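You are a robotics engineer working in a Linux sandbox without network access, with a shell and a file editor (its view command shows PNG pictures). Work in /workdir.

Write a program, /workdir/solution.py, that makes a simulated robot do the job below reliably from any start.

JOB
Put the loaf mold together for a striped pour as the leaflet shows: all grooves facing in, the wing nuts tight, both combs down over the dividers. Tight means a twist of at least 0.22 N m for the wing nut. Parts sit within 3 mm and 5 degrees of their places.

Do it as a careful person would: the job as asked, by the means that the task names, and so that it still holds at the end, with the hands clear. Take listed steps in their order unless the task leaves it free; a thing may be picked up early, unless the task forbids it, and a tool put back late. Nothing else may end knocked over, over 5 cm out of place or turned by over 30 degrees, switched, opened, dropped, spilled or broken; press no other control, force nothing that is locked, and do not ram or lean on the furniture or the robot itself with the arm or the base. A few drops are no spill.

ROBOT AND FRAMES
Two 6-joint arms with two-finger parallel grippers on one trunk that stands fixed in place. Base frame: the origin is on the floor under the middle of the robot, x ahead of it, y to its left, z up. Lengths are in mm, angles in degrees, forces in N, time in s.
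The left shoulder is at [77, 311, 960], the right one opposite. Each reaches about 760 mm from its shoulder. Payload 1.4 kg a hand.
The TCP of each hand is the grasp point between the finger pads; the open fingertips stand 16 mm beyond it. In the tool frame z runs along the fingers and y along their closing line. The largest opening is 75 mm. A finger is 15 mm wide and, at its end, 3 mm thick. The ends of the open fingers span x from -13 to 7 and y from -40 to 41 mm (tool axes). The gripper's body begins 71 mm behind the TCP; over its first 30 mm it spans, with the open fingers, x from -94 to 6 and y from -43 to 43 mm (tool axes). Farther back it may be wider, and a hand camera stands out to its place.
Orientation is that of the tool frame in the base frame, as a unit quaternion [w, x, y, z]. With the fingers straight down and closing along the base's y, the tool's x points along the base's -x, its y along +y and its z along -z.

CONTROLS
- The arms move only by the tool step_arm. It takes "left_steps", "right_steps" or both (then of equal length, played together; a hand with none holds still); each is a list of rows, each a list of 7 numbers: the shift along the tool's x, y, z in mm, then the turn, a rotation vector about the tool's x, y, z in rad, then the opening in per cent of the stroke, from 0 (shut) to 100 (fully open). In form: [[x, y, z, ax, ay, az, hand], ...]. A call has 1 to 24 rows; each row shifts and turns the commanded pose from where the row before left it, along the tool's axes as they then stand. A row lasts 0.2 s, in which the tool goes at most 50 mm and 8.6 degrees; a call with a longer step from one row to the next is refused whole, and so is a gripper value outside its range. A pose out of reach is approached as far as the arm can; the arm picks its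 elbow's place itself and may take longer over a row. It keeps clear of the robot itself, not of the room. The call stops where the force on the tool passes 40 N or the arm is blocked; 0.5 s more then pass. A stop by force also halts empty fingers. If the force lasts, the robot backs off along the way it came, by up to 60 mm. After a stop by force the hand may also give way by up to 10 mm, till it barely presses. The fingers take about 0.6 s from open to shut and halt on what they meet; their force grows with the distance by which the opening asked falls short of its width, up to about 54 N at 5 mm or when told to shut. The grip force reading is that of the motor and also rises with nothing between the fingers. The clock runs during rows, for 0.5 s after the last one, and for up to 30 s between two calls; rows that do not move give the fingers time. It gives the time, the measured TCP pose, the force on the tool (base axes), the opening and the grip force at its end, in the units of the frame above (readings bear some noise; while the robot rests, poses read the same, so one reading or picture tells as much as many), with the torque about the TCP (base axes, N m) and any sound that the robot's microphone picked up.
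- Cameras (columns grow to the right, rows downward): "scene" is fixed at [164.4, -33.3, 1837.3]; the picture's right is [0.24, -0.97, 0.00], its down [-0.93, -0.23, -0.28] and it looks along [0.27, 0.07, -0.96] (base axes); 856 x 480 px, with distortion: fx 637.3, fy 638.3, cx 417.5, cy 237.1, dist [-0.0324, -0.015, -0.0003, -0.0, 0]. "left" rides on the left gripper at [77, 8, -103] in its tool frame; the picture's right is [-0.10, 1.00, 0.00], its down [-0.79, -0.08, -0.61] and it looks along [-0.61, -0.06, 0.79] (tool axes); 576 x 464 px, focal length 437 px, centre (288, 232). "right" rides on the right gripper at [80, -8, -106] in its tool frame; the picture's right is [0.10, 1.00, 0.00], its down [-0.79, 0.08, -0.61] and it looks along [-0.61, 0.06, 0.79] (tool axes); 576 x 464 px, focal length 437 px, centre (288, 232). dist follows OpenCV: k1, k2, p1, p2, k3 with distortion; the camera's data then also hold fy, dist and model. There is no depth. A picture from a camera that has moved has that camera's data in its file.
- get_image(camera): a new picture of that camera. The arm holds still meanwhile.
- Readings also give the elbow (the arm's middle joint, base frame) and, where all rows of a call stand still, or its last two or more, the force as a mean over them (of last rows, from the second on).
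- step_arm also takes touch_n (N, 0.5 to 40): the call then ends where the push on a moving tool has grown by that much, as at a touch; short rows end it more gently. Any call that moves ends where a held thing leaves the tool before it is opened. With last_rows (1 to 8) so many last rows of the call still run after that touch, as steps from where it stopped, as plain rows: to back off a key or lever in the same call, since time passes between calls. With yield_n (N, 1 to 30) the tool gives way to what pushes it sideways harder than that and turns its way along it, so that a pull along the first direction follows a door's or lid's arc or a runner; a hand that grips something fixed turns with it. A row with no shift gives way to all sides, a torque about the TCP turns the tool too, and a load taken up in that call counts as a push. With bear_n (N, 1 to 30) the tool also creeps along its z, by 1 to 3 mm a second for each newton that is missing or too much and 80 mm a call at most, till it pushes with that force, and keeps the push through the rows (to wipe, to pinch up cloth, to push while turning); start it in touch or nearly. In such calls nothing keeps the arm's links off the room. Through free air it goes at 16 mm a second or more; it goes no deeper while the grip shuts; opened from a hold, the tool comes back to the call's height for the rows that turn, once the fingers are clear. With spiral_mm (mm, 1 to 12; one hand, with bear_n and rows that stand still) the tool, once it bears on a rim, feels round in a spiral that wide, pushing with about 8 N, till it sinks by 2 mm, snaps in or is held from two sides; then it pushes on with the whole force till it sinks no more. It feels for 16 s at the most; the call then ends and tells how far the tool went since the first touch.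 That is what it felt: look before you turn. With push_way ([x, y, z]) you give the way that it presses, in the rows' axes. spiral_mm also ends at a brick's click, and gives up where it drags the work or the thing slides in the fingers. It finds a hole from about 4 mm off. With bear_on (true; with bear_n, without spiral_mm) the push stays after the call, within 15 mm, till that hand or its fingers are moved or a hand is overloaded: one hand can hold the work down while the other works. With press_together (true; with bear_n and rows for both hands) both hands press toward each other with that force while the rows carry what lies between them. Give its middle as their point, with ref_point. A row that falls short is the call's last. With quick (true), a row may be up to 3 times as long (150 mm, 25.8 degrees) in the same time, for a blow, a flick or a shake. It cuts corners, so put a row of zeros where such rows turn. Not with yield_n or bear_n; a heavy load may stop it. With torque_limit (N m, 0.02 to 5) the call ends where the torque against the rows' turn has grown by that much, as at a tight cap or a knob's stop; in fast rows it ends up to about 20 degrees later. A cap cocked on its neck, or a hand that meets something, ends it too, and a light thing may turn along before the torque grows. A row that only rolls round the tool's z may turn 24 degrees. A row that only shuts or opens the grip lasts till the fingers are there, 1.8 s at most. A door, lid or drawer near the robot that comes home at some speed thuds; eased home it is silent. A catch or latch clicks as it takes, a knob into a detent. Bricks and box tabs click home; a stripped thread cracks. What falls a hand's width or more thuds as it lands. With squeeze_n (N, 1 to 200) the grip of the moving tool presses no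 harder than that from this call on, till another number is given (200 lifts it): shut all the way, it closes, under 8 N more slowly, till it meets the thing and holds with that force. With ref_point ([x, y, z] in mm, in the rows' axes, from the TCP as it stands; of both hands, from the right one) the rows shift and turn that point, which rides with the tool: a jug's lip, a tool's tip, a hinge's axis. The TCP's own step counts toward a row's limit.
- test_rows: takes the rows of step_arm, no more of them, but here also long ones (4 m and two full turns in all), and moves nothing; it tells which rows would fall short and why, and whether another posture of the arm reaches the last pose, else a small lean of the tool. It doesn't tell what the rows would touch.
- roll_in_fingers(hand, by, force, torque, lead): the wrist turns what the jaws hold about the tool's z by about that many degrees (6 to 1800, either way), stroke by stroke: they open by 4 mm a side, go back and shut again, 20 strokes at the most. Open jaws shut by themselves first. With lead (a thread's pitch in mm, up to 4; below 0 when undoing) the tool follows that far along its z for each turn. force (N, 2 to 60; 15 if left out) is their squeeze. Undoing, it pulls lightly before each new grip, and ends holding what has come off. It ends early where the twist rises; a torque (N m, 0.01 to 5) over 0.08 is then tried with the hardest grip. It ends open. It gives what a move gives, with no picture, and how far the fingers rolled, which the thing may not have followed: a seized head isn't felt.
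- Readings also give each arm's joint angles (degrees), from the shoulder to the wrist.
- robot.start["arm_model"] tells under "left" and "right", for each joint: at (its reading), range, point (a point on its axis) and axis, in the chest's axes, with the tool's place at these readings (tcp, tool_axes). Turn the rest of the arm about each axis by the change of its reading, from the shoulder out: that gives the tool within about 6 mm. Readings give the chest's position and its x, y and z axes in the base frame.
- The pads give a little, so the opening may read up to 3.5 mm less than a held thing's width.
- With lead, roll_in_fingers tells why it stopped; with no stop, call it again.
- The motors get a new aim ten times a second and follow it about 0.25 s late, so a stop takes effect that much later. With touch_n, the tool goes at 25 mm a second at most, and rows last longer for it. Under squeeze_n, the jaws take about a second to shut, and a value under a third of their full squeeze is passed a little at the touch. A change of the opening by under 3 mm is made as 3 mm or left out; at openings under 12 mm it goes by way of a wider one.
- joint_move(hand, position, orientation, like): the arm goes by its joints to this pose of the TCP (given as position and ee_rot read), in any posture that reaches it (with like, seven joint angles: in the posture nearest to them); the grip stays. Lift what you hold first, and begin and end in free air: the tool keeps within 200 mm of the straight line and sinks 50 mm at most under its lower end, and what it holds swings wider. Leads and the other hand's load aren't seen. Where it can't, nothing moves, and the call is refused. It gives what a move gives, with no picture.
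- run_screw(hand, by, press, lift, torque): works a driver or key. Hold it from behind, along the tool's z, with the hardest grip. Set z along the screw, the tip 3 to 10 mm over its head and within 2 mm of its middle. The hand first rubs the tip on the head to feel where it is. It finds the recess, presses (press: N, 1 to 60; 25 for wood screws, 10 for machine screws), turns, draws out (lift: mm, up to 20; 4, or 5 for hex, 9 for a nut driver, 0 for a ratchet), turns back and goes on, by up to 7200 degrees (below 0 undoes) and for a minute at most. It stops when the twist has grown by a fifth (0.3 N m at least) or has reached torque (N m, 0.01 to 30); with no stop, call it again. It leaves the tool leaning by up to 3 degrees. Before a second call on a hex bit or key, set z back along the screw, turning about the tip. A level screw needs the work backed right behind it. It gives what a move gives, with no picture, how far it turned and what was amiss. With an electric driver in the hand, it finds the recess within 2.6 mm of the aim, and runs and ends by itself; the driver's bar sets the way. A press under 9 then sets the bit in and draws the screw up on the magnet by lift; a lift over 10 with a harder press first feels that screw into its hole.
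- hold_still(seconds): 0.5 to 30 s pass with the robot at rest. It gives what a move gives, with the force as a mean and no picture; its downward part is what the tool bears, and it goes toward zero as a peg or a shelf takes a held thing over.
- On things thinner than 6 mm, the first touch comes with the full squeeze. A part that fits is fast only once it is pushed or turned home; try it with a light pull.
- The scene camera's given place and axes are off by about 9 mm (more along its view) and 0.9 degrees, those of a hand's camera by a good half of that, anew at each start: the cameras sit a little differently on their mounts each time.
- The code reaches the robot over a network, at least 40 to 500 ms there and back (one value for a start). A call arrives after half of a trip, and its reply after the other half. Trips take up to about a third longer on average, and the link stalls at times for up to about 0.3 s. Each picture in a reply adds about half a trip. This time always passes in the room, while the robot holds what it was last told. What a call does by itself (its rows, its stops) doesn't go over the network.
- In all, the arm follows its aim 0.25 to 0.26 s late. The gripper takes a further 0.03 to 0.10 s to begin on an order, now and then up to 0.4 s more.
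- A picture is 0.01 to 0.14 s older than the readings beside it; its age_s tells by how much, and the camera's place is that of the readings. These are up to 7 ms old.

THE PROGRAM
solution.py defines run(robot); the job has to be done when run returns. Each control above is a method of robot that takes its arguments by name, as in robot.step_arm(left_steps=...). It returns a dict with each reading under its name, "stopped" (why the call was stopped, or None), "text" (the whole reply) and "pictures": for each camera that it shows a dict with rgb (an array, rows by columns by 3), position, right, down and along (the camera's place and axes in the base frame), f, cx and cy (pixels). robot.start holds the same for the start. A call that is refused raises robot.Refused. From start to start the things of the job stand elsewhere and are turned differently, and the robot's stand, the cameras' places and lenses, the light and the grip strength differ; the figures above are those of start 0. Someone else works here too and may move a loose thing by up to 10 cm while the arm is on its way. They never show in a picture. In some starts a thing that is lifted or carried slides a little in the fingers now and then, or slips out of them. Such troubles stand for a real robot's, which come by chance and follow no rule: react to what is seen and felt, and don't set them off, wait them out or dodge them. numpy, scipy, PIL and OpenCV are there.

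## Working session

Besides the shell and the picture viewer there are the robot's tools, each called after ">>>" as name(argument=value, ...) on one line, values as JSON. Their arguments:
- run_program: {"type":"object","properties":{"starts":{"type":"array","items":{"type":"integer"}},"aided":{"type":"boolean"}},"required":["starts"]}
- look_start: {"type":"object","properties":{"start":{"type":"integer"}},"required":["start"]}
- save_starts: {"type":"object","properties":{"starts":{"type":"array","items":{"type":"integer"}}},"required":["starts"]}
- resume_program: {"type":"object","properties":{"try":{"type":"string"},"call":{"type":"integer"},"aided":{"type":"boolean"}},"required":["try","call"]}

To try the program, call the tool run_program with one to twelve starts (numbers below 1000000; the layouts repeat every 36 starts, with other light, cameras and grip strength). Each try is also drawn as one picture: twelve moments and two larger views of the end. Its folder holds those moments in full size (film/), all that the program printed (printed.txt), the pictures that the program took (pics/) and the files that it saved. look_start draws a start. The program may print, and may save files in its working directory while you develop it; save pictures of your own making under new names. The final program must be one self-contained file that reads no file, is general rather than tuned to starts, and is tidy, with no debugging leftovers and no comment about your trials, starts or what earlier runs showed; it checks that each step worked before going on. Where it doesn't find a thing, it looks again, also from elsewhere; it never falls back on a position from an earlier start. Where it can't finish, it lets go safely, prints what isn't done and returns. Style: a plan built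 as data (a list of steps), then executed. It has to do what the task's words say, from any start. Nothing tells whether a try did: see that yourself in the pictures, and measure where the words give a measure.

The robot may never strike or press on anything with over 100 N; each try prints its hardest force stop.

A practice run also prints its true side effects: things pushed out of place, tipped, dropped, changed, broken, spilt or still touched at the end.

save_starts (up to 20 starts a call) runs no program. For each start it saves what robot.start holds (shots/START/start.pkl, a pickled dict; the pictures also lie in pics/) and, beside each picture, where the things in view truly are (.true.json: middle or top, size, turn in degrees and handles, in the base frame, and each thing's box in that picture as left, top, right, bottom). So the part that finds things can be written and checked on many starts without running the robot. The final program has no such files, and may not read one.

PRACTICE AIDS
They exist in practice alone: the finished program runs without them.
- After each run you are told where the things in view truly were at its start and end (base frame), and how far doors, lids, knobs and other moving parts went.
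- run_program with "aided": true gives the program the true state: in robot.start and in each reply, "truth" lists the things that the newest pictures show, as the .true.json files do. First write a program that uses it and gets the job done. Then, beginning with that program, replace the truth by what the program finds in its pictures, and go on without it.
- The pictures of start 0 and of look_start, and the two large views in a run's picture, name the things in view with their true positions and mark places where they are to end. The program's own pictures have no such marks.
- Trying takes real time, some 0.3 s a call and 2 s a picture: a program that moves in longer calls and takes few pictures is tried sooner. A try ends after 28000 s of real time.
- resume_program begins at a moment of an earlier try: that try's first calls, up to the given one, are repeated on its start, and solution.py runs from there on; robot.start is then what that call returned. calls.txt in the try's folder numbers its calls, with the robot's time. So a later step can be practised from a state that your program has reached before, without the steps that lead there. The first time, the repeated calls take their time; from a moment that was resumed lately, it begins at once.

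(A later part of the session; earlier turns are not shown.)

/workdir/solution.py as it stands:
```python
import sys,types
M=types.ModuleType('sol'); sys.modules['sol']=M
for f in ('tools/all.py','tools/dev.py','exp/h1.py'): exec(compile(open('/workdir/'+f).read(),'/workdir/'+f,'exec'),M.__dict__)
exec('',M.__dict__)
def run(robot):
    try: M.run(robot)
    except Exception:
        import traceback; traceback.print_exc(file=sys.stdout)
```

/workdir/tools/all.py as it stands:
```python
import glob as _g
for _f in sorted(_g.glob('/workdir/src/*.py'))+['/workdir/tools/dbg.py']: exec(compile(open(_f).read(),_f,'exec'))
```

```bash
cd /workdir && cat src/c_fit.py src/d_belief.py
```

```text
# ---------------------------------------------------------------- pictures

CHROMA = {'white': (0.0, 0.0), 'wood': (0.19, -0.30), 'blue': (-0.25, 0.22), 'teal': (-0.70, 0.04),
          'pink': (0.46, 0.17), 'yellow': (0.16, -0.85)}
CHROMA_SPREAD = {'white': 0.07, 'wood': 0.08, 'blue': 0.09, 'teal': 0.19, 'pink': 0.16, 'yellow': 0.19}


def camera_frame(picture):
    R = np.column_stack([picture['right'], picture['down'], picture['along']])
    return frame(Rotation.from_matrix(R).as_matrix(), picture['position'])


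def log_chroma(image):
    v = np.log(image + 8)
    return v[..., 0] - v[..., 1], v[..., 2] - v[..., 1]


def colour_cast(rgb):
    """The camera's tint, from where the wood and the neutral surfaces lie in chroma."""
    small = cv2.blur(rgb[..., :3].astype(np.float32), (5, 5))[::4, ::4]
    a, b = log_chroma(small[small.max(-1) > 45])
    hist = np.histogram2d(a, b, 120, [[-0.6, 0.6], [-0.7, 0.5]])[0]
    hist = np.sqrt(cv2.GaussianBlur(hist, (0, 0), 2.0))
    best = (-1.0, 0.0, 0.0)
    for i in range(-12, 19):
        for j in range(-20, 13):
            score = sum(w * hist[int(round(CHROMA[c][0] * 100)) + 60 + i, int(round(CHROMA[c][1] * 100)) + 70 + j]
                        for c, w in (('white', 2.0), ('wood', 1.0), ('blue', 0.3)))
            best = max(best, (score, i / 100, j / 100))
    return np.array(best[1:])


class View:
    """A picture taken by `camera`, with each pixel's share in every colour class."""

    def __init__(self, picture, camera, cast):
        self.camera = camera
        self.f = np.array([picture['f'], picture.get('fy') or picture['f']])
        self.centre = np.array([picture['cx'], picture['cy']]) - 0.5
        self.rgb = np.ascontiguousarray(picture['rgb'][..., :3])
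        if picture.get('dist') is not None:
            lens = np.array([[self.f[0], 0, self.centre[0]], [0, self.f[1], self.centre[1]], [0, 0, 1]])
            self.rgb = cv2.undistort(self.rgb, lens, np.array(picture['dist'], float))
        self.size = np.array(self.rgb.shape[1::-1])
        self.smooth = cv2.GaussianBlur(self.rgb.astype(np.float32), (0, 0), 0.6)
        a, b = log_chroma(cv2.GaussianBlur(self.smooth, (0, 0), 0.6))
        a, b = a - np.float32(cast[0]), b - np.float32(cast[1])
        like = {c: np.exp(-1.5 * np.sqrt(((a - u) ** 2 + (b - v) ** 2) / CHROMA_SPREAD[c] ** 2 + 1)) + np.float32(1e-9)
                for c, (u, v) in CHROMA.items()}
        total = sum(like.values())
        self.share = {c: v / total for c, v in like.items()}
        bright = np.maximum(np.maximum(self.smooth[..., 0], self.smooth[..., 1]), self.smooth[..., 2])
        limit = np.float32(0.5 * np.percentile(bright[::4, ::4], 85) + 1)
        light = 1 / (1 + np.exp(np.clip(10 * (limit - bright) / limit, -20, 20)))
        neutral = self.share['white']
        self.share.update(metal=neutral, white=neutral * light, dark=neutral * (1 - light))

    @property
    def T(self):
        return self.camera.T

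    def pixels(self, points):
        """Pixels of points given in the camera's frame."""
        return points[..., :2] / np.maximum(points[..., 2:], 1.0) * self.f + self.centre

    def project(self, points):
        return self.pixels(apply(inv(self.T), points))

    def inside(self, uv, margin=2):
        return ((uv >= margin) & (uv <= self.size - 1 - margin)).all(-1)

    def shows(self, points):
        return self.inside(self.project(points)) & ((points - self.T[:3, 3]) @ self.T[:3, 2] > 30)

    def on_level(self, uv, z):
        """Where the rays through these pixels meet the horizontal plane at z."""
        xy = (np.asarray(uv, float) - self.centre) / self.f
        T = self.T
        d = np.concatenate([xy, np.ones_like(xy[..., :1])], -1) @ T[:3, :3].T
        return T[:3, 3] + d * (z - T[2, 3]) / np.minimum(d[..., 2:], -1e-3)


def lookup(image, uv):
    flat = uv.astype(np.float32).reshape(-1, 2)
    rows = np.zeros((len(flat) // 1024 + 1, 1024, 2), np.float32)
    rows.reshape(-1, 2)[:len(flat)] = flat
    out = cv2.remap(image, rows, None, cv2.INTER_LINEAR, borderMode=cv2.BORDER_REPLICATE)
    return out.reshape(-1, *image.shape[2:])[:len(flat)].reshape(uv.shape[:-1] + image.shape[2:])


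def ray_spans(boxes, origin, direction):
    inverse_direction = 1 / np.where(np.abs(direction) < 1e-9, 1e-9, direction)[:, None]
    t0 = (boxes[None, :, 0] - origin[:, None]) * inverse_direction
    t1 = (boxes[None, :, 1] - origin[:, None]) * inverse_direction
    lo, hi = np.minimum(t0, t1), np.maximum(t0, t1)
    return (np.maximum(np.maximum(lo[..., 0], lo[..., 1]), lo[..., 2]),
            np.minimum(np.minimum(hi[..., 0], hi[..., 1]), hi[..., 2]))


def sight(points, eye, solids, colour=None):
    """Which points the (shape, pose) solids hide from the eye, and which have that colour behind them."""
    hidden, backed = np.zeros(len(points), bool), np.zeros(len(points), bool)
    way = eye - points
    length = np.linalg.norm(way, axis=1)
    way = way / length[:, None]
    for shape, T in solids:
        R = T[:3, :3]
        p, d = (points - T[:3, 3]) @ R, way @ R
        near, far = ray_spans(shape.bounds[None], p, d)
        hit = np.flatnonzero(far[:, 0] > near[:, 0])
        if len(hit):
            near, far = ray_spans(shape.boxes, p[hit], d[hit])
            hidden[hit] |= ((far > np.maximum(near, 0) + 0.6) & (near < length[hit, None] - 35)).any(1)
            if shape.colour == colour:
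                backed[hit] |= (np.minimum(far, -1) > near).any(1)
    return hidden, backed


# ---------------------------------------------------------------- fitting outlines

SPACING = 5.0
PEAKS = 5


def outline(shape, eye):
    """Edges, their face normals and whether they belong to a bare metal rod, as seen from the eye."""
    corner = shape.normals.sum(1)
    way = eye - shape.edges.mean(1)
    tangent_point = np.cross(shape.edges[:, 1] - shape.edges[:, 0], way)
    tangent_point *= np.sign((tangent_point * corner).sum(1))[:, None]
    crease = (np.einsum('ijk,ik->ij', shape.normals, way) > 0).all(1)
    bulge = np.where(crease[:, None], corner, tangent_point)
    bulge = bulge / (np.linalg.norm(bulge, axis=1, keepdims=True) + 1e-9) - corner
    square = np.abs((shape.normals[:, 0] * shape.normals[:, 1]).sum(1)) < 0.01
    edges, normals = [shape.edges + (shape.rounding * bulge * square[:, None])[:, None]], [shape.normals]
    for x, y, z0, z1, r in shape.rods:
        toward = unit([eye[0] - x, eye[1] - y, 0])
        for s in BOTH:
            side = s * np.array([-toward[1], toward[0], 0])
            edges.append(np.array([[[x, y, z0], [x, y, z1]]]) + side * r)
            normals.append(np.array([[side + toward, side - toward]]) * math.sqrt(0.5))
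    edges = np.concatenate(edges)
    return edges, np.concatenate(normals), np.arange(len(edges)) >= len(shape.edges)


class Trace:
    """The points along a shape's edges that a view shows, and how they move in it with the shape's pose."""

    def __init__(self, view, shape, T, solids, spacing=SPACING):
        self.view, self.shape, self.count, self.seen = view, shape, 0, 0.0
        camera = view.T
        to_camera = inv(camera) @ T
        eye = inv(to_camera)[:3, 3]
        edges, normals, rod = outline(shape, eye)
        way = eye - edges.mean(1)
        facing = np.einsum('ijk,ik->ij', normals, way) > 0
        span = edges[:, 1] - edges[:, 0]
        distance = np.maximum(np.linalg.norm(way, axis=1), 60)
        n = np.ceil(np.linalg.norm(span, axis=1) * view.f[0] / distance / spacing).astype(int) * facing.any(1)
        e = np.repeat(np.arange(len(n)), n)
        along = (np.arange(len(e)) - np.repeat(np.cumsum(n) - n, n) + 0.5) / n[e]
        P = edges[e, 0] + span[e] * along[:, None]
        Q = apply(to_camera, P)
        uv = view.pixels(Q)
        step = view.pixels(Q + (span[e] / n[e, None]) @ to_camera[:3, :3].T) - uv
        size = np.linalg.norm(step, axis=1)
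        keep = np.flatnonzero((Q[:, 2] > 30) & view.inside(uv, 3) & (size * n[e] > 1.5))
        if not len(keep):
            return
        proud = apply(T, P[keep] + normals[e[keep]].sum(1) * shape.rounding)
        own = [] if shape.colour == 'dark' else [(shape, T)]
        hidden, backed = sight(proud, camera[:3, 3], own + solids, shape.colour)
        keep, backed = keep[~hidden], backed[~hidden]
        if not len(keep):
            return
        e, P, Q, uv, size = e[keep], P[keep], Q[keep], uv[keep], size[keep]
        self.tangent = step[keep] / size[:, None]
        across = np.column_stack([-self.tangent[:, 1], self.tangent[:, 0]])
        outward = view.pixels(Q + normals[e].sum(1) @ to_camera[:3, :3].T * 0.2) - uv
        across *= np.where((outward * across).sum(1) < 0, -1, 1)[:, None]
        self.count, self.edge, self.points, self.uv, self.across = len(e), e, P, uv, across
        self.rod = rod[e] & (shape.colour != 'metal')
        self.contour = ~facing[e].all(1) & ~backed & ~self.rod
        self.width = np.minimum(size * n[e] / 4, 1.8)
        underside = (normals[e] @ T[2, :3]).min(1) < -0.9
        self.weight = np.minimum(1, size / SPACING) * np.where(self.rod, 0.6, 1) * np.where(underside, 0.3, 1)
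        self.seen, self.scale = float(self.weight.sum()), float(np.median(Q[:, 2]) / view.f[0])
        g = across * view.f / Q[:, 2:]
        g = np.column_stack([g, -(g * Q[:, :2]).sum(1) / Q[:, 2]]) @ to_camera[:3, :3]
        self.J = np.hstack([g, np.cross(P, g)])

    def doubt(self, S):
        """By how many pixels the edges may be off for a pose with this covariance."""
        return float(np.sqrt(np.percentile(((self.J @ S) * self.J).sum(1), 85)))

    def probe(self, reach):
        """Find the picture's edges within reach across each point."""
        view = self.view
        t = np.arange(-reach - 3, reach + 4, dtype=float)
        line = self.uv[:, None] + self.across[:, None] * t[None, :, None]
        side = (self.tangent * self.width[:, None])[:, None]
        colour = (lookup(view.smooth, line - side) + lookup(view.smooth, line) + lookup(view.smooth, line + side)) / 3
        slope = np.linalg.norm(colour[:, 2:] - colour[:, :-2], axis=-1)
        contrast = slope[:, 2:-2] / (colour[:, 3:-3].mean(-1) + 40)
        a, b, c = slope[:, 1:-3], slope[:, 2:-2], slope[:, 3:-1]
        strength = contrast ** 2 / (contrast ** 2 + 0.09 ** 2) * ((b >= a) & (b > c)) * view.inside(line[:, 3:-3])
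        own = lookup(view.share[self.shape.colour], line)
        inner, outer = own[:, 1:-5], own[:, 5:-1]
        gate = np.where(self.contour[:, None], inner * (1 - 0.7 * outer), np.maximum(inner, outer))
        strength *= np.where(self.rod[:, None], 0.6, 0.1 + 0.9 * gate)
        place = t[3:-3] + np.clip(0.5 * (a - c) / np.minimum(a - 2 * b + c, -1e-6), -0.5, 0.5)
        best = np.argsort(-strength, axis=1)[:, :PEAKS]
        self.offsets, self.strengths = np.take_along_axis(place, best, 1), np.take_along_axis(strength, best, 1)

    def likeness(self, x, blur):
        return self.strengths * np.exp(-0.5 * ((self.offsets - (self.J @ x)[:, None]) / blur) ** 2)

    def settle(self, x, mean, H, blurs, weight):
        """Slide the pose onto the nearest edges; gives it and what the edges tell about it."""
        for blur in blurs:
            like = self.likeness(x, blur)
            total = like.sum(1)
            aim = (like * self.offsets).sum(1) / (total + 1e-12)
            w = weight * total / (total + 0.04) / max(blur, 1.0) ** 2
            information = (self.J.T * w) @ self.J
            x = np.linalg.solve(H + information, H @ mean + self.J.T @ (w * aim))
        return x, information

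    def search(self, mean, S, H, reach):
        """Draw poses from the belief and settle the most promising ones."""
        rng = np.random.default_rng(0)
        some = rng.permutation(self.count)[:300]
        draws = mean + rng.normal(size=(40 * reach, 6)) @ np.linalg.cholesky(S).T
        blur = max(1.5, reach / 10)
        t = np.arange(-reach - 1, reach + 2)
        profile = (self.strengths[some, :, None] * np.exp(-0.5 * ((self.offsets[some, :, None] - t) / blur) ** 2)).max(1)
        index = np.clip(np.rint(draws @ self.J[some].T).astype(int) + reach + 1, 0, len(t) - 1)
        score = (profile * self.weight[some, None])[np.arange(len(some)), index].sum(1)
        blurs = np.repeat(np.geomspace(blur * 1.3, 1.3, 4), 2)
        ends = [self.settle(x, mean, H, blurs, self.weight)[0] for x in [np.zeros(6), *draws[np.argsort(-score)[:6]]]]
        return max(ends, key=lambda x: self.weight @ np.log1p(self.likeness(x, 1.5).sum(1) / 0.15) - (x - mean) @ H @ (x - mean))

    def support(self, x=np.zeros(6)):
        """Per point, how well an edge of the picture lies under it."""
        return (np.minimum(self.strengths / 0.25, 1) * (np.abs(self.offsets - (self.J @ x)[:, None]) < 1.3)).max(1)


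class Match:
    """The pose near T, within the covariance S, at which a shape's edges lie on the picture's."""

    def __init__(self, view, shape, T, S, solids, trace=None):
        self.T, self.support, self.seen = T, 0.0, 0.0
        trace = trace or Trace(view, shape, T, solids)
        if not trace.count:
            return
        H = np.linalg.inv(S)
        reach = int(min(60, 3 * trace.doubt(S) + 3))
        while trace.count and reach > 6:
            trace.probe(reach)
            self.T = self.T @ untwist(trace.search(twist(inv(self.T) @ T), S, H, reach))
            trace, reach = Trace(view, shape, self.T, solids), reach * 2 // 5
        if not trace.count:
            return
        trace.probe(5)
        # The points of one edge share its error, so a long edge counts for less than their sum.
        weight = trace.weight / (1 + 0.08 * np.bincount(trace.edge, trace.weight))[trace.edge]
        x, self.information = trace.settle(np.zeros(6), twist(inv(self.T) @ T), H, (2, 1.5, 1.2, 1, 1, 0.8, 0.7, 0.7), weight)
        self.T = self.T @ untwist(x)
        self.shift = twist(inv(T) @ self.T)
        self.surprise = float(self.shift @ H @ self.shift)
        self.seen, self.support = trace.seen, float(trace.weight @ trace.support(x) / trace.seen)


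def face_points(shape, eye, count=160):
    """Points spread over the faces of a shape that look toward the eye."""
    rng = np.random.default_rng(1)
    size = shape.boxes[:, 1] - shape.boxes[:, 0]
    way = eye - shape.boxes.mean(1)
    area = (size.prod(1)[:, None] / size * np.abs(way) / np.linalg.norm(way, axis=1, keepdims=True)).ravel()
    box, axis = np.divmod(rng.choice(len(area), count, p=area / area.sum()), 3)
    share = rng.uniform(0.1, 0.9, (count, 3))
    share[np.arange(count), axis] = way[box, axis] > 0
    return shape.boxes[box, 0] + share * size[box]


def presence(view, shape, T, solids):
    """How much of the shape's visible surface has its colour, and which share of that surface is visible."""
    eye = view.T[:3, 3]
    points = apply(T, face_points(shape, apply(inv(T), eye)))
    uv = view.project(points)
    shown = view.shows(points) & ~sight(points, eye, solids)[0]
    if not shown.any():
        return 0.0, 0.0
    colour = 'metal' if shape.colour == 'white' else shape.colour
    return float(lookup(view.share[colour], uv[shown]).mean()), float(shown.mean())


# ---------------------------------------------------------------- what is believed about the world

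class Thing:
    """A part, a board or a camera, placed in the world or on a parent."""

    size = 6

    def __init__(self, kind, local, parent=None):
        self.kind, self.shape, self.local, self.parent = kind, SHAPES.get(kind), local, parent
        self.sightings = self.misses = self.failures = 0

    @property
    def T(self):
        return self.local if self.parent is None else self.parent.T @ self.local

    @property
    def middle(self):
        return apply(self.T, self.shape.middle)

    def nudge(self, x):
        self.local = self.local @ untwist(x)


class Tool:
    """A hand's true frame: its joint readings, corrected by a model of the arm's errors."""

    size = 28
    OFFSET, PLAY, SAG, STAND, FINGERS = slice(0, 6), slice(6, 12), slice(12, 16), slice(16, 22), slice(22, 28)
    PLAY_SPREAD = 0.12
    SPREAD = np.concatenate([[1, 1.2, 1.2, 2, 2, 2.5], [PLAY_SPREAD] * 6, [0.04, 0.06, 0.3, 0.4],
                             [7, 5, 5], np.radians([0.3, 0.5, 0.3]), [1.5] * 3, np.radians([0.4] * 3)])

    def __init__(self, hand, q):
        self.hand, self.q, self.load, self.parent = hand, q, 0.0, None
        self.errors = np.zeros(self.size)
        self.errors[self.SAG] = 0.05, 0.08, 0.4, 0.5
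        self.nudge(0)

    def nudge(self, x):
        self.errors = self.errors + x
        self.stand = frame(None, shoulder(self.hand)) @ untwist(self.errors[self.STAND]) @ frame(None, -shoulder(self.hand))
        self.fingers = untwist(self.errors[self.FINGERS])
        self.T = self.place(self.q)

    def torques(self, q):
        """Rough gravity torques in N m on the second to the fifth joint."""
        a = np.radians(q)
        pitch, yaw = a[1] + a[2] + a[3] - math.pi, a[4] - math.pi / 2
        hand = 0.65 + 1.7 * self.load
        wrist = -(1.0 + 0.7 * self.load + hand * math.cos(yaw)) * math.sin(pitch) + 0.1
        elbow = wrist + (4.5 + 2.5 * self.load) * math.sin(a[1] + a[2] - FORE_BEND)
        return np.array([elbow + (7.6 + 2.6 * self.load) * math.sin(a[1]), elbow, wrist, -hand * math.sin(yaw) * math.cos(pitch)])

    def bend(self, q):
        bend = self.errors[self.OFFSET] + self.errors[self.PLAY]
        bend[1:5] += self.errors[self.SAG] * self.torques(q)
        return bend

    def bent(self, q):
        return q + self.bend(q + self.bend(q))

    def place(self, q):
        """The true tool frame at these joint readings."""
        return self.stand @ forward(self.hand, self.bent(q)) @ self.fingers

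    def solve(self, T):
        """The joint readings at which the tool truly stands at T, or None."""
        bent = inverse(self.hand, inv(self.stand) @ T @ inv(self.fingers))
        return None if bent is None else bent - self.bend(bent)

    def basis(self):
        """How the tool frame moves with each error."""
        bent = self.bent(self.q)
        T, points, axes = chain(self.hand, bent)
        joints = np.radians(np.vstack([(np.cross(axes, T[:3, 3] - points) @ T[:3, :3]).T, (axes @ T[:3, :3]).T]))
        stand = adjoint(inv(T) @ frame(None, shoulder(self.hand)))
        return np.hstack([joints, joints, joints[:, 1:5] * self.torques(bent), stand, np.eye(6)])


class Belief:
    """A Kalman filter over the arms' errors, the cameras' mounts and the poses of all things."""

    def __init__(self):
        self.nodes, self.P = [], np.zeros((0, 0))

    def slot(self, node):
        start = sum(n.size for n in self.nodes[:self.nodes.index(node)])
        return slice(start, start + node.size)

    def add(self, node, S):
        self.nodes.append(node)
        self.P = np.pad(self.P, (0, node.size))
        self.loosen(node, S)
        return node

    def remove(self, node):
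        slot = self.slot(node)
        self.P = np.delete(np.delete(self.P, slot, 0), slot, 1)
        self.nodes.remove(node)

    def loosen(self, node, S):
        slot = self.slot(node)
        self.P[slot, slot] += S

    def put(self, thing, local, parent, S):
        """Forget where a thing was; it now stands at `local` on `parent`."""
        slot = self.slot(thing)
        self.P[slot], self.P[:, slot] = 0, 0
        self.P[slot, slot] = S
        thing.local, thing.parent, thing.misses = local, parent, 0

    def follow(self, tool, q):
        """Joints that have moved take up their play anew."""
        kept = np.exp(-np.abs(q - tool.q) / 1.5)
        start = self.slot(tool).start
        offset, play = start + np.arange(6), start + 6 + np.arange(6)
        self.P[play] *= kept[:, None]
        self.P[:, play] *= kept
        self.P[play, play] += (1 - kept ** 2) * Tool.PLAY_SPREAD ** 2
        self.P[offset, offset] += (1 - kept) ** 4 * 0.02 ** 2
        tool.errors[Tool.PLAY] *= kept
        tool.q = q
        tool.nudge(0)

    def jacobian(self, node):
        C = np.zeros((6, len(self.P)))
        if isinstance(node, Tool):
            C[:, self.slot(node)] = node.basis()
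            return C
        if node.parent is not None:
            C = adjoint(inv(node.local)) @ self.jacobian(node.parent)
        if node in self.nodes:
            C[:, self.slot(node)] = np.eye(6)
        return C

    def relative(self, node, anchor):
        """How a node's pose in the anchor's frame moves with the state."""
        return self.jacobian(node) - adjoint(inv(node.T) @ anchor.T) @ self.jacobian(anchor)

    def covariance(self, node, anchor):
        C = self.relative(node, anchor)
        return C @ self.P @ C.T

    def absorb(self, C, S, shift, information):
        """Take in a pose that was fitted under the covariance S of the function C of the state."""
        PC = self.P @ C.T
        x = PC @ np.linalg.solve(S, shift)
        self.P -= PC @ information @ np.linalg.solve(np.eye(6) + S @ information, PC.T)
        self.P = (self.P + self.P.T) / 2
        for node in self.nodes:
            node.nudge(x[self.slot(node)])

    def measure(self, view, thing, solids, trace):
        """Fit a thing in a view; gives the match and a function that takes it in."""
        C = self.relative(thing, view.camera)
        floor = spread(0.3 * trace.scale, 0.05, frame(None, trace.points.mean(0)))
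        S = C @ self.P @ C.T + floor
        found = Match(view, thing.shape, thing.T, S, solids, trace)
        return found, lambda: self.absorb(C, S, found.shift, found.information)
```

```bash
cd /workdir && cat src/e_space.py src/f_cell.py
```

```text
# ---------------------------------------------------------------- free space

STAND = np.array([[[-75, -415, 808], [166, 415, 896]], [[-70, -45, 896], [15, 45, 1400]], [[-110, -150, 1330], [90, 150, 1600]]], float)
NEXT, AFTER = [1, 2, 0], [2, 0, 1]


def placed(boxes, T):
    """Boxes as rows of centre, half size and axes."""
    return np.hstack([apply(T, boxes.mean(1)), (boxes[:, 1] - boxes[:, 0]) / 2, np.tile(T[:3, :3].ravel(), (len(boxes), 1))])


def separation(A, B, enough=40.0):
    """The least distance between two sets of boxes, up to `enough`; below 0 they overlap."""
    Rb = B[:, 6:].reshape(-1, 3, 3)
    outside = np.maximum(np.abs((A[None, :, :3] - B[:, None, :3]) @ Rb) - B[:, None, 3:6], 0)
    j, i = np.nonzero(np.sqrt((outside ** 2).sum(-1)) - np.sqrt((A[:, 3:6] ** 2).sum(1)) < enough)
    if not len(i):
        return enough
    Ra, a, b = A[i, 6:].reshape(-1, 3, 3), A[i, 3:6, None], B[j, None, 3:6]
    R = Ra.transpose(0, 2, 1) @ Rb[j]
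    t = Ra.transpose(0, 2, 1) @ (B[j, :3] - A[i, :3])[..., None]
    Q = np.abs(R)
    faces_a = np.abs(t[..., 0]) - a[..., 0] - (Q * b).sum(2)
    faces_b = np.abs((t * R).sum(1)) - b[:, 0] - (Q * a).sum(1)
    crossed = (np.abs(t[:, AFTER] * R[:, NEXT] - t[:, NEXT] * R[:, AFTER]) - a[:, NEXT] * Q[:, AFTER] - a[:, AFTER] * Q[:, NEXT]
               - b[..., NEXT] * Q[..., AFTER] - b[..., AFTER] * Q[..., NEXT] - 0.01) / np.sqrt(np.maximum(1 - R ** 2, 1e-6))
    return min(enough, float(np.maximum(np.maximum(faces_a, faces_b).max(1), crossed.max((1, 2))).min()))


class Table:
    """The table top, found as the rectangle that holds the most wood. Walls stand behind it and to its right."""

    SIZE, CELL, LOW = np.array([700, 1260]), 5, np.array([100, -820])

    def __init__(self):
        x, y = np.meshgrid(np.arange(self.LOW[0], 1140, self.CELL), np.arange(self.LOW[1], 900, self.CELL), indexing='ij')
        self.points = np.stack([x, y, np.full(x.shape, TABLE)], -1)
        self.wood, self.near, self.right = np.zeros(x.shape, np.float32), None, None

    def add(self, view, weight):
        self.wood += weight * (lookup(view.share['wood'], view.project(self.points)) - 0.4) * view.shows(self.points)
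        total = cv2.integral(self.wood)
        a, b = self.SIZE // self.CELL
        inside = total[a:, b:] - total[:-a, b:] - total[a:, :-b] + total[:-a, :-b]
        self.near, self.right = self.LOW + self.CELL * (np.array(np.unravel_index(inside.argmax(), inside.shape)) - 0.5)

    def inset(self, points):
        """How far points lie inside the table's edges."""
        p = np.asarray(points)[..., :2] - [self.near, self.right]
        return np.minimum(p, self.SIZE - p).min(-1)

    def boxes(self):
        far, left = np.array([self.near, self.right]) + self.SIZE
        return placed(np.array([[[self.near - 30, self.right, TABLE - 60], [far, left + 30, TABLE]],
                                [[-FAR, self.right - 300, 0], [far, self.right + 5, 2000]],
                                [[far, self.right, 0], [far + 300, left, 2000]],
                                [[0, left + 130, 0], [far, left + 400, 2000]]]), np.eye(4))


def links(hand, q):
    """Boxes round the shoulder, upper arm, forearm and wrist."""
    _, points, axes = chain(hand, q)
    rows = []
    for a, b, half in ((points[0] - 60 * Z, points[0] + Z, 42), (points[1], points[2], 42), (points[2], points[3], 46), (points[3], points[4], 50)):
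        way = unit(b - a)
        R = np.column_stack([np.cross(axes[1], way), axes[1], way])
        rows.append(np.concatenate([(a + b) / 2, [half, half, np.linalg.norm(b - a) / 2 + 35], R.ravel()]))
    return np.array(rows)


class Space:
    """What one arm has to keep clear of."""

    def __init__(self, arm, obstacles):
        self.arm, self.obstacles = arm, obstacles

    def hand_room(self, T, gap, enough=40.0):
        return separation(placed(self.arm.hull(gap), T), self.obstacles, enough)

    def room(self, q, gap, load=None, enough=40.0):
        """Clearance of the whole arm at these joint readings; `load` is a carried (shape, pose in the hand)."""
        T = self.arm.tool.place(q)
        own = links(self.arm.hand, q)
        hand = placed(self.arm.hull(gap), T)
        if load is not None:
            hand = np.vstack([hand, placed(load[0].hull, T @ load[1])])
        return min(separation(np.vstack([hand, own[2:]]), self.obstacles, enough), separation(hand, own[:2], enough) + 10)

    def route(self, start, goal, gap, load=None, margin=25.0):
        """Joint waypoints from start to goal, or None. Close to either end, less clearance is asked for."""
        tool = self.arm.tool
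        ends = [(tool.place(q), self.room(q, gap, load)) for q in (start, goal)]

        def passable(a, b):
            n = int(np.abs(b - a) @ [0.5, 0.5, 0.4, 0.25, 0.2, 0.15]) + 2
            for s in np.random.default_rng(0).permutation(np.linspace(0, 1, n)):
                q = a + s * (b - a)
                T = tool.place(q)
                need = min([margin] + [room - 2 + 0.12 * np.dot(apart(T, end), [1, 1]) for end, room in ends])
                if self.room(q, gap, load, need + 1) < need:
                    return False
            return True

        nodes = [start, goal]
        for q, (T, _) in zip((start, goal), ends):
            inward = unit((shoulder(self.arm.hand) - T[:3, 3]) * [1, 1, 0])
            for up, back in ((35, 0), (70, 0), (110, 0), (160, 0), (40, 40), (80, 60), (140, 70), (200, 90), (60, -60), (170, -70), (240, -60)):
                nodes.append(tool.solve(shifted(T, up * Z + back * inward)))
        rng = np.random.default_rng(0)
        for extra in (0, 25, 60):
            nodes = [q for q in nodes[2:] + [(start + goal) / 2 + rng.normal([0, -10, -5, 0, 0, 0], [25, 15, 20, 20, 20, 40]) for _ in range(extra)]
                     if slack(q) > 2 and self.room(q, gap, load) > min(margin, ends[0][1] + 5, ends[1][1] + 5)]
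            nodes = [start, goal] + nodes
            path = shortest(nodes, passable)
            if path:
                return path
        return None


def shortest(nodes, passable):
    """The shortest chain from the first node to the second; links are tested only when they come up."""
    Q = np.array(nodes) * [1, 1, 1, 0.5, 0.5, 0.25]
    cost = np.linalg.norm(Q[:, None] - Q[None], axis=-1) + 8
    good = set()
    for _ in range(150):
        distance, before = dijkstra(cost, indices=0, return_predecessors=True)
        if not np.isfinite(distance[1]):
            return None
        order = [1]
        while order[0]:
            order.insert(0, before[order[0]])
        for i, j in zip(order, order[1:]):
            if (i, j) not in good and not passable(nodes[i], nodes[j]):
                cost[i, j] = cost[j, i] = 0
                break
            good.add((i, j))
        else:
            return [nodes[i] for i in order[1:]]
    return None


# ---------------------------------------------------------------- moving and looking

class Trouble(Exception):
    """A step did not go as planned."""


def read_frame(reply, hand):
    w, x, y, z = reply[hand + '_ee_rot']
    return frame(Rotation.from_quat([x, y, z, w]).as_matrix(), reply[hand + '_position'])


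def read_joints(reply, hand):
    q = inverse(hand, read_frame(reply, hand))
    return np.delete(reply[hand + '_joint angles'], 2) if q is None else q


def scene_view(picture):
    return View(picture, Thing('camera', camera_frame(picture)), colour_cast(picture['rgb']))


class Arm:
    """One arm: where it is, where it was told to be, and what it holds."""

    DEAD_BAND = np.array([0.2, 0.33, 0.22, 0.18, 0.22, 0.2])
    DROOP = np.array([0, 0.7, 0.7, 0.7, 0.7, 0])

    def __init__(self, hand, start, belief):
        self.hand, self.held, self.hulls = hand, None, {}
        self.tool = belief.add(Tool(hand, read_joints(start, hand)), np.diag(Tool.SPREAD ** 2))
        picture = start['pictures'][hand]
        self.camera = belief.add(Thing('camera', inv(read_frame(start, hand)) @ camera_frame(picture), self.tool), spread(6, 0.3))
        self.casts = [colour_cast(picture['rgb'])]
        self.aim, self.opening, self.gap = read_frame(start, hand), STROKE, start[hand + '_finger_gap']

    @property
    def T(self):
        return self.tool.T

    @property
    def q(self):
        return self.tool.q

    @property
    def load(self):
        return None if self.held is None else (self.held.shape, self.held.local)

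    def hull(self, gap):
        if round(gap) not in self.hulls:
            self.hulls[round(gap)] = gripper_shape(round(gap), self.camera.local[:3, 3]).hull
        return self.hulls[round(gap)]

    def boxes(self):
        rows = [links(self.hand, self.q), placed(self.hull(self.gap), self.T)]
        return np.vstack(rows + ([placed(self.held.shape.hull, self.held.T)] if self.held else []))

    def droop(self, q):
        """By how much the joints hang behind their aim under the load in the hand."""
        T, points, axes = chain(self.hand, q)
        return self.DROOP * self.tool.load * 0.00981 * (np.cross(T[:3, 3] - points, Z) * axes).sum(1)


class Cell:
    """The robot, and what it knows of the table."""

    def __init__(self, robot):
        self.robot, self.belief, self.things = robot, Belief(), []
        self.arms = {hand: Arm(hand, robot.start, self.belief) for hand in SIDE}
        self.reply, self.reserved, self.table, self.rng = robot.start, [], Table(), np.random.default_rng(0)
        self.table.add(scene_view(robot.start['pictures']['scene']), 1.0)

    def other(self, arm):
        return self.arms[OTHER[arm.hand]]

    def all(self, kind):
        return [thing for thing in self.things if thing.kind == kind]

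    @property
    def base(self):
        return self.all('base')[0]

    def add(self, thing, S):
        self.things.append(thing)
        return self.belief.add(thing, S)

    def forget(self, thing):
        self.things.remove(thing)
        self.belief.remove(thing)

    def obstacles(self, without=()):
        rows = [placed(STAND, np.eye(4)), self.table.boxes()]
        rows += [placed(t.shape.hull, t.T) for t in self.things if t not in without and not isinstance(t.parent, Tool)]
        return np.vstack(rows)

    def space(self, arm, without=(), alone=False):
        """Free space for an arm; `alone` assumes that the other one has made way."""
        rows = self.obstacles(without)
        if not alone:
            rows = np.vstack([rows, self.other(arm).boxes() + np.array([0] * 3 + [8] * 3 + [0] * 9)])
        return Space(arm, rows)

    def send(self, orders, **options):
        """Play lists of (commanded frame, opening in mm), one per arm. Gives the reason for a stop, or None."""
        count = max(len(rows) for rows in orders.values())
        for first in range(0, count, 24):
            steps = {}
            for arm, rows in orders.items():
                steps[arm.hand + '_steps'] = []
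                for k in range(first, min(first + 24, count)):
                    T, opening = rows[min(k, len(rows) - 1)]
                    steps[arm.hand + '_steps'].append([*map(float, twist(inv(arm.aim) @ T)), float(np.clip(opening / STROKE * 100, 0, 100))])
                    arm.aim, arm.opening = T, opening
            self.reply = self.robot.step_arm(**steps, **options)
            for arm in self.arms.values():
                self.belief.follow(arm.tool, read_joints(self.reply, arm.hand))
                arm.gap = self.reply[arm.hand + '_finger_gap']
            if self.reply['stopped']:
                for arm in orders:
                    arm.aim = read_frame(self.reply, arm.hand)
                return self.reply['stopped']
        return None

    def rows_through(self, arm, waypoints, speed, opening=None):
        """Rows along joint waypoints, leading each joint by its dead band and its droop. Also gives the last lead."""
        opening = arm.opening if opening is None else opening
        aim = inverse(arm.hand, arm.aim)
        lead = np.clip(aim - arm.q - arm.droop(arm.q), -arm.DEAD_BAND, arm.DEAD_BAND)
        rows, here = [], arm.q
        for q in waypoints:
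            share = np.minimum(np.abs(q - here) / 0.12, 1)
            lead = lead + share * (np.sign(q - here) * arm.DEAD_BAND - lead)
            goal = q + lead + arm.droop(q)
            rows += [(T, opening) for T in joint_line(arm.hand, aim, goal, speed)]
            aim, here = goal, q
        return rows, lead

    def go(self, plans, speed=35.0, opening=None, free=True, **options):
        """Move arms through their joint waypoints. In `free` air, whatever they miss by corrects later aims."""
        made = {arm: self.rows_through(arm, waypoints, speed, opening) for arm, waypoints in plans.items()}
        stopped = self.send({arm: rows for arm, (rows, _) in made.items()}, **options)
        for arm, (_, lead) in made.items():
            if free and not stopped:
                arm.aim = between(arm.aim, forward(arm.hand, arm.q + lead + arm.droop(arm.q)), 0.6)
        return stopped

    def line(self, arm, T, step=12.0):
        """Joint waypoints on the straight way to a true pose."""
        mm, degrees = apart(arm.T, T)
        n = max(1, math.ceil(max(mm / step, degrees / 6)))
        waypoints = [arm.tool.solve(between(arm.T, T, (k + 1) / n)) for k in range(n)]
        if min(slack(q) for q in waypoints) < 0:
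            raise Trouble('a straight move leads out of reach')
        return waypoints

    def slide(self, arm, T, step=12.0, opening=None, free=True, **options):
        return self.go({arm: self.line(arm, T, step)}, 35.0, opening, free, **options)

    def travel(self, arm, goal, opening=None, without=()):
        """Go round everything to these joint readings."""
        gap = arm.gap if opening is None else max(arm.gap, opening)
        route = self.space(arm, without).route(arm.q, goal, gap, arm.load)
        if route is None:
            raise Trouble(f'no way for the {arm.hand} arm')
        stopped = self.go({arm: route}, 35.0, opening)
        if stopped:
            raise Trouble(f'the {arm.hand} arm stopped: {stopped}')

    def fingers(self, arm, opening, **options):
        return self.send({arm: [(arm.aim, opening)] * 4}, **options)

    def solids(self, but=None):
        solids = [(gripper_shape(arm.gap, None), arm.T) for arm in self.arms.values()]
        return solids + [(t.shape, t.T) for t in self.things if t is not but]

    def picture(self, arm):
        picture = self.robot.get_image(camera=arm.hand)['pictures'][arm.hand]
        if len(arm.casts) < 9:
            arm.casts.append(colour_cast(picture['rgb']))
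        return View(picture, arm.camera, np.median(arm.casts, 0))

    def check_mount(self, arm, view):
        """The fingers in the picture tell where the camera truly sits."""
        fingers = Thing('fingers', np.eye(4), arm.tool)
        fingers.shape = gripper_shape(arm.gap)
        found, take = self.belief.measure(view, fingers, [], Trace(view, fingers.shape, fingers.T, []))
        if found.support > 0.6:
            take()

    def regard(self, view):
        """Fit everything known that the view shows, the plainest first. Gives each thing's match."""
        solids = self.solids()
        traces = {t: Trace(view, t.shape, t.T, [s for s in solids if s[0] is not t.shape or np.abs(s[1] - t.T).max() > 0]) for t in self.things}
        shown = [t for t in self.things if traces[t].seen > 8]
        doubts = {t: traces[t].doubt(self.belief.covariance(t, view.camera)) for t in shown}
        matches = {}
        for thing in sorted(shown, key=lambda t: (doubts[t] + 2) / traces[t].seen):
            solids = self.solids(thing)
            trace = Trace(view, thing.shape, thing.T, solids)
            if trace.seen < 8 + 2 * min(10, trace.doubt(self.belief.covariance(thing, view.camera)) if trace.count else 0):
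                continue
            found, take = self.belief.measure(view, thing, solids, trace)
            found.good = found.support > 0.55 and found.surprise < 40
            if found.good:
                take()
            matches[thing] = found
        return matches

    def look(self, arm):
        return self.regard(self.picture(arm))


def joint_line(hand, a, b, speed):
    """Tool frames between two sets of joint angles, spaced to suit a row."""
    n = 1
    while True:
        frames = [forward(hand, a + (b - a) * k / n) for k in range(n + 1)]
        worst = max(max(mm / speed, degrees / 8) for mm, degrees in map(apart, frames, frames[1:]))
        if worst <= 1:
            return frames[1:]
        n = max(n + 1, int(n * min(worst, 4)))
```

```bash
cd /workdir && cat src/g_plan.py && cat tools/dev.py tools/mk.py
```

```text
# ---------------------------------------------------------------- where the parts belong

class Seat:
    """A part's place on the base. The part starts to engage `entry` mm above it, in the parts of kind `guide`."""

    def __init__(self, name, kind, place, yaws, entry, guide=None):
        self.name, self.kind, self.entry, self.guide = name, kind, entry, guide
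        self.poses = [frame(turn(Z, yaw), place) for yaw in yaws]
        self.place = np.array(place, float)


WALL_TOP = BASE_THICK + WALL_HIGH
WALL_SEATS = [Seat(f'long wall {n + 1}', 'wall', (0, j * STUD_Y, BASE_THICK), [90 - 90 * j], STUD_TOP - BASE_THICK)
              for n, j in enumerate(BOTH)]
PLATE_SEATS = [Seat(f'end plate {n + 1}', 'plate', (i * GROOVE_X, 0, BASE_THICK), [-90 * i], WALL_HIGH, 'wall')
               for n, i in enumerate(BOTH)]
NUT_SEATS = [Seat(f'wing nut {n + 1}', 'nut', (i * STUD_X, j * STUD_Y, STUD_TOP), range(0, 360, 15), 0)
             for n, (i, j) in enumerate([(-1, -1), (1, 1), (-1, 1), (1, -1)])]
DIVIDER_SEATS = [Seat(f'divider {n + 1}', 'divider', (0, k * LANE, BASE_THICK), [0, 180], WALL_HIGH, 'plate')
                 for n, k in enumerate((0, -1, 1))]
COMB_SEATS = [Seat(f'comb {n + 1}', 'comb', (i * NOTCH_X, 0, WALL_TOP - NOTCH_DEEP), [90, -90], 23, 'wall')
              for n, i in enumerate(BOTH)]


# ---------------------------------------------------------------- ways to hold a part

FINGERTIP = np.array([[6.7, 0, 13.6], [-5.1, 0, 13.6], [-8.0, 0, 10.0]])
GRIP_DEPTH = {'wall': 26.0, 'plate': 24.0, 'divider': 22.0, 'comb': 12.0}
# Lines across a wing nut that the pads can pinch: between its tips, from a tip to the hub's foot, and along the hub.
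NUT_CHORDS = np.array([[[-17.5, 0, 13.5], [17.5, 0, 13.5]], [[-7.5, 0, 0], [16.2, 0, 18.2]], [[-16.2, 0, 18.2], [7.5, 0, 0]],
                       [[0, 0, 0], [0, 0, 17]]])
LEANS = range(-44, 45, 4)
LIFT = 35.0


def upright(T):
    return T[2, 2] > 0.8


def pinch(point, down, across, lean, depth, pad, cant=0):
    """The tool frame that has the pad's point `pad` on the line down through `point`, and its tips `depth` below."""
    R = turn(np.cross(across, down), cant) @ turn(across, lean) @ axes_zy(down, across)
    T = frame(R, point - R @ pad)
    return shifted(T, down * (depth - ((apply(T, FINGERTIP) - point) @ down).max()))


class Grip:
    """The tool's frame in a part's frame, and the width between the pads."""

    def __init__(self, local, width, cost):
        self.local, self.width, self.cost = local, width, cost
        self.opening = min(STROKE, width + 13)


def grips(kind, T, rough=False):
    """The ways to take hold of a part that rests at T; `rough` ones serve only to fetch it."""
    length, thickness, height = np.diff(SHAPES[kind].bounds, axis=0)[0]
    down = -T[2, :3]
    holds = []
    if kind == 'nut':
        for k, (a, b) in enumerate(NUT_CHORDS[:4 if rough and not upright(T) else 1]):
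            across = unit(b - a - down * ((b - a) @ down))
            for cant in (-14, 0, 14) if rough else (0,):
                width = np.linalg.norm(b - a)
                depth = (9 if upright(T) else 7.2) - width / 2 * abs(math.sin(math.radians(cant)))
                holds.append(((a + b) / 2, down, across, depth, [0.8, 0, 9], cant, width, 0.7 * k + abs(cant) / 6))
    for x in () if kind == 'nut' else length * np.array([-0.3, -0.15, 0, 0.15, 0.3] if rough else [0]):
        if upright(T):
            depth = GRIP_DEPTH[kind]
            holds.append(([x, 0, height], -Z, Y, depth, [-0.2 * depth, 0, 13.6 - 0.6 * depth], 0, thickness, abs(x) / 10))
        else:
            side, depth = np.sign(down[1]), thickness - 1.5
            holds.append(([x, -side * thickness / 2, height / 2], side * Y, Z, depth, [-0.1 * depth, 0, 13.6 - 0.5 * depth], 0, height, abs(x) / 10))
    found = [Grip(pinch(np.array(point), way, flip * across, lean, depth, pad, cant), width, cost + (lean / 35) ** 2)
             for point, way, across, depth, pad, cant, width, cost in holds for lean in LEANS for flip in BOTH if width < STROKE]
    own = placed(SHAPES[kind].hull, np.eye(4))
    palm = gripper_shape(STROKE, np.array([80.0, 0, -106])).hull[2 * len(FINGER_SLABS):]
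    return [grip for grip in found if separation(placed(palm, grip.local), own) > 4]


def strain(space, T, opening, rise, snug):
    """How awkward it is to have the tool at T and to rise from there; infinite if it cannot be done.

    With `snug`, the fingertips are meant to graze what lies under the part."""
    tool = space.arm.tool
    q = tool.solve(T)
    spare = slack(q)
    if spare > 4:
        top = tool.solve(shifted(T, rise * Z))
        spare = min(spare, slack(top))
    if spare <= 4:
        return math.inf
    if snug:
        if space.room(q, opening, None, 0) < -1:
            return math.inf
        q = tool.solve(shifted(T, 5 * Z))
    room = space.room(q, opening, None, 12)
    if room < 2.5 or space.room(top, opening, None, 12) < 8:
        return math.inf
    return 20 / spare + 6 / room


class Move:
    """One arm takes a part with one grip and lets it go at `pose`, from where it comes to `rest`."""

    def __init__(self, cost, arm, thing, grip, pose, rest=None):
        self.cost, self.arm, self.thing, self.grip, self.pose, self.rest = cost, arm, thing, grip, pose, rest


def cheapest(moves):
    return min((move for move in moves if move and move.cost < math.inf), key=lambda move: move.cost, default=None)


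class Planner:
    """Finds how a part gets to its seat: at once, or by way of places where it is set down and taken anew."""

    def __init__(self, cell, thing):
        self.cell, self.thing, self.kind = cell, thing, thing.kind
        self.spaces = {arm: cell.space(arm, [thing], alone=True) for arm in cell.arms.values()}
        self.obstacles = np.vstack([cell.obstacles([thing])] + cell.reserved)
        self.takes = self.ways_to_take(grips(self.kind, thing.T))

    def strain_at(self, arm, grip, T, rise=LIFT):
        return strain(self.spaces[arm], T @ grip.local, grip.opening, rise, self.kind == 'nut' or not upright(T))

    def ways_to_take(self, choice):
        T = self.thing.T
        moves = [Move(grip.cost + self.strain_at(arm, grip, T) + self.cell.rng.uniform(0, self.thing.failures), arm, self.thing, grip, T)
                 for arm in self.spaces for grip in choice]
        return sorted((move for move in moves if move.cost < math.inf), key=lambda move: move.cost)

    def into_seat(self, arm, grip, seat, cost=0.0):
        """The easiest of a seat's poses for this grip; that pose is given in the base's frame."""
        base, steepness = self.cell.base.T, -grip.local[2, 2]
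        return cheapest(Move(cost + 4 * (1 - steepness) + self.strain_at(arm, grip, base @ pose, seat.entry + 15), arm, self.thing, grip, pose)
                        for pose in seat.poses if steepness > 0.65)

    def direct(self, seat):
        return cheapest(self.into_seat(take.arm, take.grip, seat, take.cost) for take in self.takes)

    def free_place(self, attitude):
        """A random pose in this attitude on the table or on a board, and a cost for its nearness to things; or None."""
        table, shape, rng = self.cell.table, SHAPES[self.kind], self.cell.rng
        T = frame(turn(Z, rng.uniform(0, 360)) @ attitude, [*rng.uniform([max(table.near, 230), max(table.right, -520)], [600, 560]), 0])
        corners = apply(T, shape.corners)
        if table.inset(corners).min() < (22 if self.kind == 'nut' else 8):
            return None
        floor = TABLE + BOARD_THICK * any((np.abs(apply(inv(board.T), corners)[:, :2]) < board.shape.bounds[1, :2] - 6).all()
                                         for board in self.cell.all('board'))
        T[2, 3] = floor + (HUB_RADIUS if self.kind == 'nut' and not upright(T) else -corners[:, 2].min())
        higher = self.obstacles[:, 2] + (np.abs(self.obstacles[:, 12:]) * self.obstacles[:, 3:6]).sum(1) > floor + 4
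        room = separation(placed(shape.hull, T), self.obstacles[higher])
        return None if room < 14 else (T, 25 / room + np.linalg.norm(T[:2, 3] - self.cell.base.T[:2, 3]) / 400)

    def set_down(self, take, rest):
        """The cheapest way to leave the part at `rest`. A nut that is let go tipped falls upright."""
        moves = []
        for tip in (-28, -18, 0, 18, 28) if self.kind == 'nut' and upright(rest) and not upright(take.pose) else (0,):
            pose = shifted(rest @ frame(turn(X, tip)), HUB_RADIUS * abs(math.sin(math.radians(tip))) * Z)
            steepness = -(pose @ take.grip.local)[2, 2]
            if steepness > 0.68:
                cost = take.cost + (tip / 22) ** 2 + 3 * (1 - steepness) + self.strain_at(take.arm, take.grip, pose)
                moves.append(Move(cost, take.arm, self.thing, take.grip, pose, rest))
        return cheapest(moves)

    def to_table(self, takes, attitude, onward):
        """The best move to a free place at which one of the `onward` moves can take over."""
        moves = []
        for _ in range(1500 if takes and onward else 0):
            rest, cost = self.free_place(attitude) or (None, math.inf)
            cost += first_finite(move.cost + self.strain_at(move.arm, move.grip, rest) for move in onward if rest is not None)
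            move = cost < math.inf and next(filter(None, (self.set_down(take, rest) for take in takes)), None)
            if move:
                move.cost += cost
                moves.append(move)
                if len(moves) == 30:
                    break
        return cheapest(moves)

    def regrip(self, seat):
        """Stand the part where it can be taken to its seat from."""
        onward = [self.into_seat(arm, grip, seat, grip.cost) for arm in self.spaces for grip in grips(self.kind, np.eye(4))[::3]]
        takes = [take for take in self.takes if -take.grip.local[2, 2] > 0.25]
        return self.to_table(takes, np.eye(3), sorted(filter(None, onward), key=lambda move: move.cost))

    def fetch(self):
        """Bring the part, held anyhow, to an open place where it is easy to take from its top."""
        attitude = np.eye(3) if upright(self.thing.T) else self.thing.T[:3, :3]
        choice = grips(self.kind, frame(attitude))
        if self.kind == 'nut':
            choice = [grip for grip in choice if -grip.local[2, 2] > 0.5]
        onward = [Move(grip.cost, arm, self.thing, grip, None) for arm in self.spaces for grip in choice]
        return self.to_table(self.ways_to_take(grips(self.kind, self.thing.T, rough=True))[:25], attitude, sorted(onward, key=lambda move: move.cost))


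def first_finite(costs):
    return next((cost for cost in costs if cost < math.inf), math.inf)
# development harness: exec'd after the sources, inside module 'sol'
import os,copy,traceback
class Spy:
    def __init__(s,robot,n=0): s.r=robot; s.start=robot.start; s.Refused=robot.Refused; s.n=n; s.truth=robot.start.get('truth'); s.log=open('replies.txt','w')
    def __getattr__(s,k):
        f=getattr(s.r,k)
        def g(**a):
            s.n+=1; r=f(**a)
            if r.get('truth'): s.truth=r['truth']
            if k!='get_image':
                s.log.write(f"#{s.n} {k} { {x:(len(v) if isinstance(v,list) and x.endswith('steps') else v) for x,v in a.items()} }\n{r['text']}\n"); s.log.flush()
            return r
        return g
TAG=['']
def note(*a):
    with open('notes.txt','a') as f: print(f'[{CELL[0].robot.n}]' if CELL else '',*a,file=f)
CELL=[]
_regard=Cell.regard
def regard(self,view,*a,**k):
    raw=dump(self) if RAW else None
    m=_regard(self,view,*a,**k)
    os.makedirs('dbg',exist_ok=True); n=self.robot.n
    im=overlay(view,self.things,[(gripper_shape(a.gap),a.T) for a in self.arms.values()])
    cv2.putText(im,f'{n} {view.camera.parent.hand[0] if view.camera.parent else "s"} {TAG[0]}',(3,im.shape[0]-6),0,0.5,(0,255,255),1)
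    cv2.imwrite(f'dbg/{n:04d}.jpg',im,[1,88])
    if raw: pickle.dump((raw,view.picture,view.camera.parent.hand if view.camera.parent else 'scene'),open(f'dbg/{n:04d}.pkl','wb'))
    with open('looks.txt','a') as f:
        print(n,TAG[0],' '.join(f"{t.kind[:3]}{self.things.index(t)}:{x.support:.2f}/{x.seen:.0f}/{getattr(x,'surprise',0):.0f}{'' if x.good else '!'}" for t,x in m.items()),file=f)
    return m
Cell.regard=regard
RAW=True
_vinit=View.__init__
def vinit(self,picture,*a,**k): self.picture=picture; _vinit(self,picture,*a,**k)
View.__init__=vinit
def dump(cell,extra=None):
    r,rep=cell.robot,cell.reply; cell.robot=None; cell.reply={k:v for k,v in rep.items() if k!='pictures'}
    hs={a:a.hulls for a in cell.arms.values()}
    for a in hs: a.hulls={}
    try: return pickle.dumps((cell,extra,r.n))
    finally:
        cell.robot,cell.reply=r,rep
        for a,h in hs.items(): a.hulls=h
def ckpt(cell,extra=None):
    os.makedirs('ckpt',exist_ok=True); open(f'ckpt/{cell.robot.n:04d}.pkl','wb').write(dump(cell,extra)); note('checkpoint',TAG[0])
def undump(b):
    cell,extra,n=pickle.loads(b)
    for t in cell.things:
        if t.kind in SHAPES: t.shape=SHAPES[t.kind]
    return cell,extra,n
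def restore(robot,run,n):
    cell,extra,n=undump(open(folder(run)+f'/ckpt/{n:04d}.pkl','rb').read()); cell.robot=Spy(robot,n); CELL[:]=[cell]; return cell,extra
def start_no(): return int(os.getcwd().split('start')[-1].split('_')[0])
def truth_cell(robot):
    cell=Cell(Spy(robot)); CELL[:]=[cell]
    for t in all_truth(start_no()):
        k,T=truth_pose(t)
        up=inv(frame(T[:3,:3]))
        S=spread([2,2,.3],[.1,.1,2],up) if k not in('nut',) and t['tilt']<1 else spread(2,8 if k=='nut' else 3)
        if k!='leaflet': cell.add(Thing(k,T),S)
    return cell
def tell(cell,kind):
    cell.robot.get_image(camera='scene')
    for t in cell.robot.truth or []:
        if t['name'].endswith(kind): note('   truth',t['name'],t['centre'],'yaw',t['yaw'],'tilt',t['tilt'],t['foot_top_z'],{k:v for k,v in t.items() if k not in('name','centre','size','yaw','tilt','foot_top_z','box')})
def feel(cell,arm):
    r=cell.reply; h=arm.hand
    return f"p{arm.T[:3,3].round(1)} aim-read{(arm.aim[:3,3]-read_frame(r,h)[:3,3]).round(1)} F{np.array(r[h+'_force'])} M{np.array(r[h+'_wrist_torque'])} gap {arm.gap} g {r[h+'_grasp_force']} {r['stopped'] or ''}"
# mk.py EXP [assignments]: solution.py that runs exp/EXP.py under the harness;  mk.py final: the real thing
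import sys,glob
if sys.argv[1]=='final':
    open('/workdir/solution.py','w').write(''.join(open(f).read() for f in sorted(glob.glob('/workdir/src/*.py'))))
else:
    open('/workdir/solution.py','w').write(f'''import sys,types
M=types.ModuleType('sol'); sys.modules['sol']=M
for f in ('tools/all.py','tools/dev.py','exp/{sys.argv[1]}.py'): exec(compile(open('/workdir/'+f).read(),'/workdir/'+f,'exec'),M.__dict__)
exec({';'.join(sys.argv[2:])!r},M.__dict__)
def run(robot):
    try: M.run(robot)
    except Exception:
        import traceback; traceback.print_exc(file=sys.stdout)
''')
```

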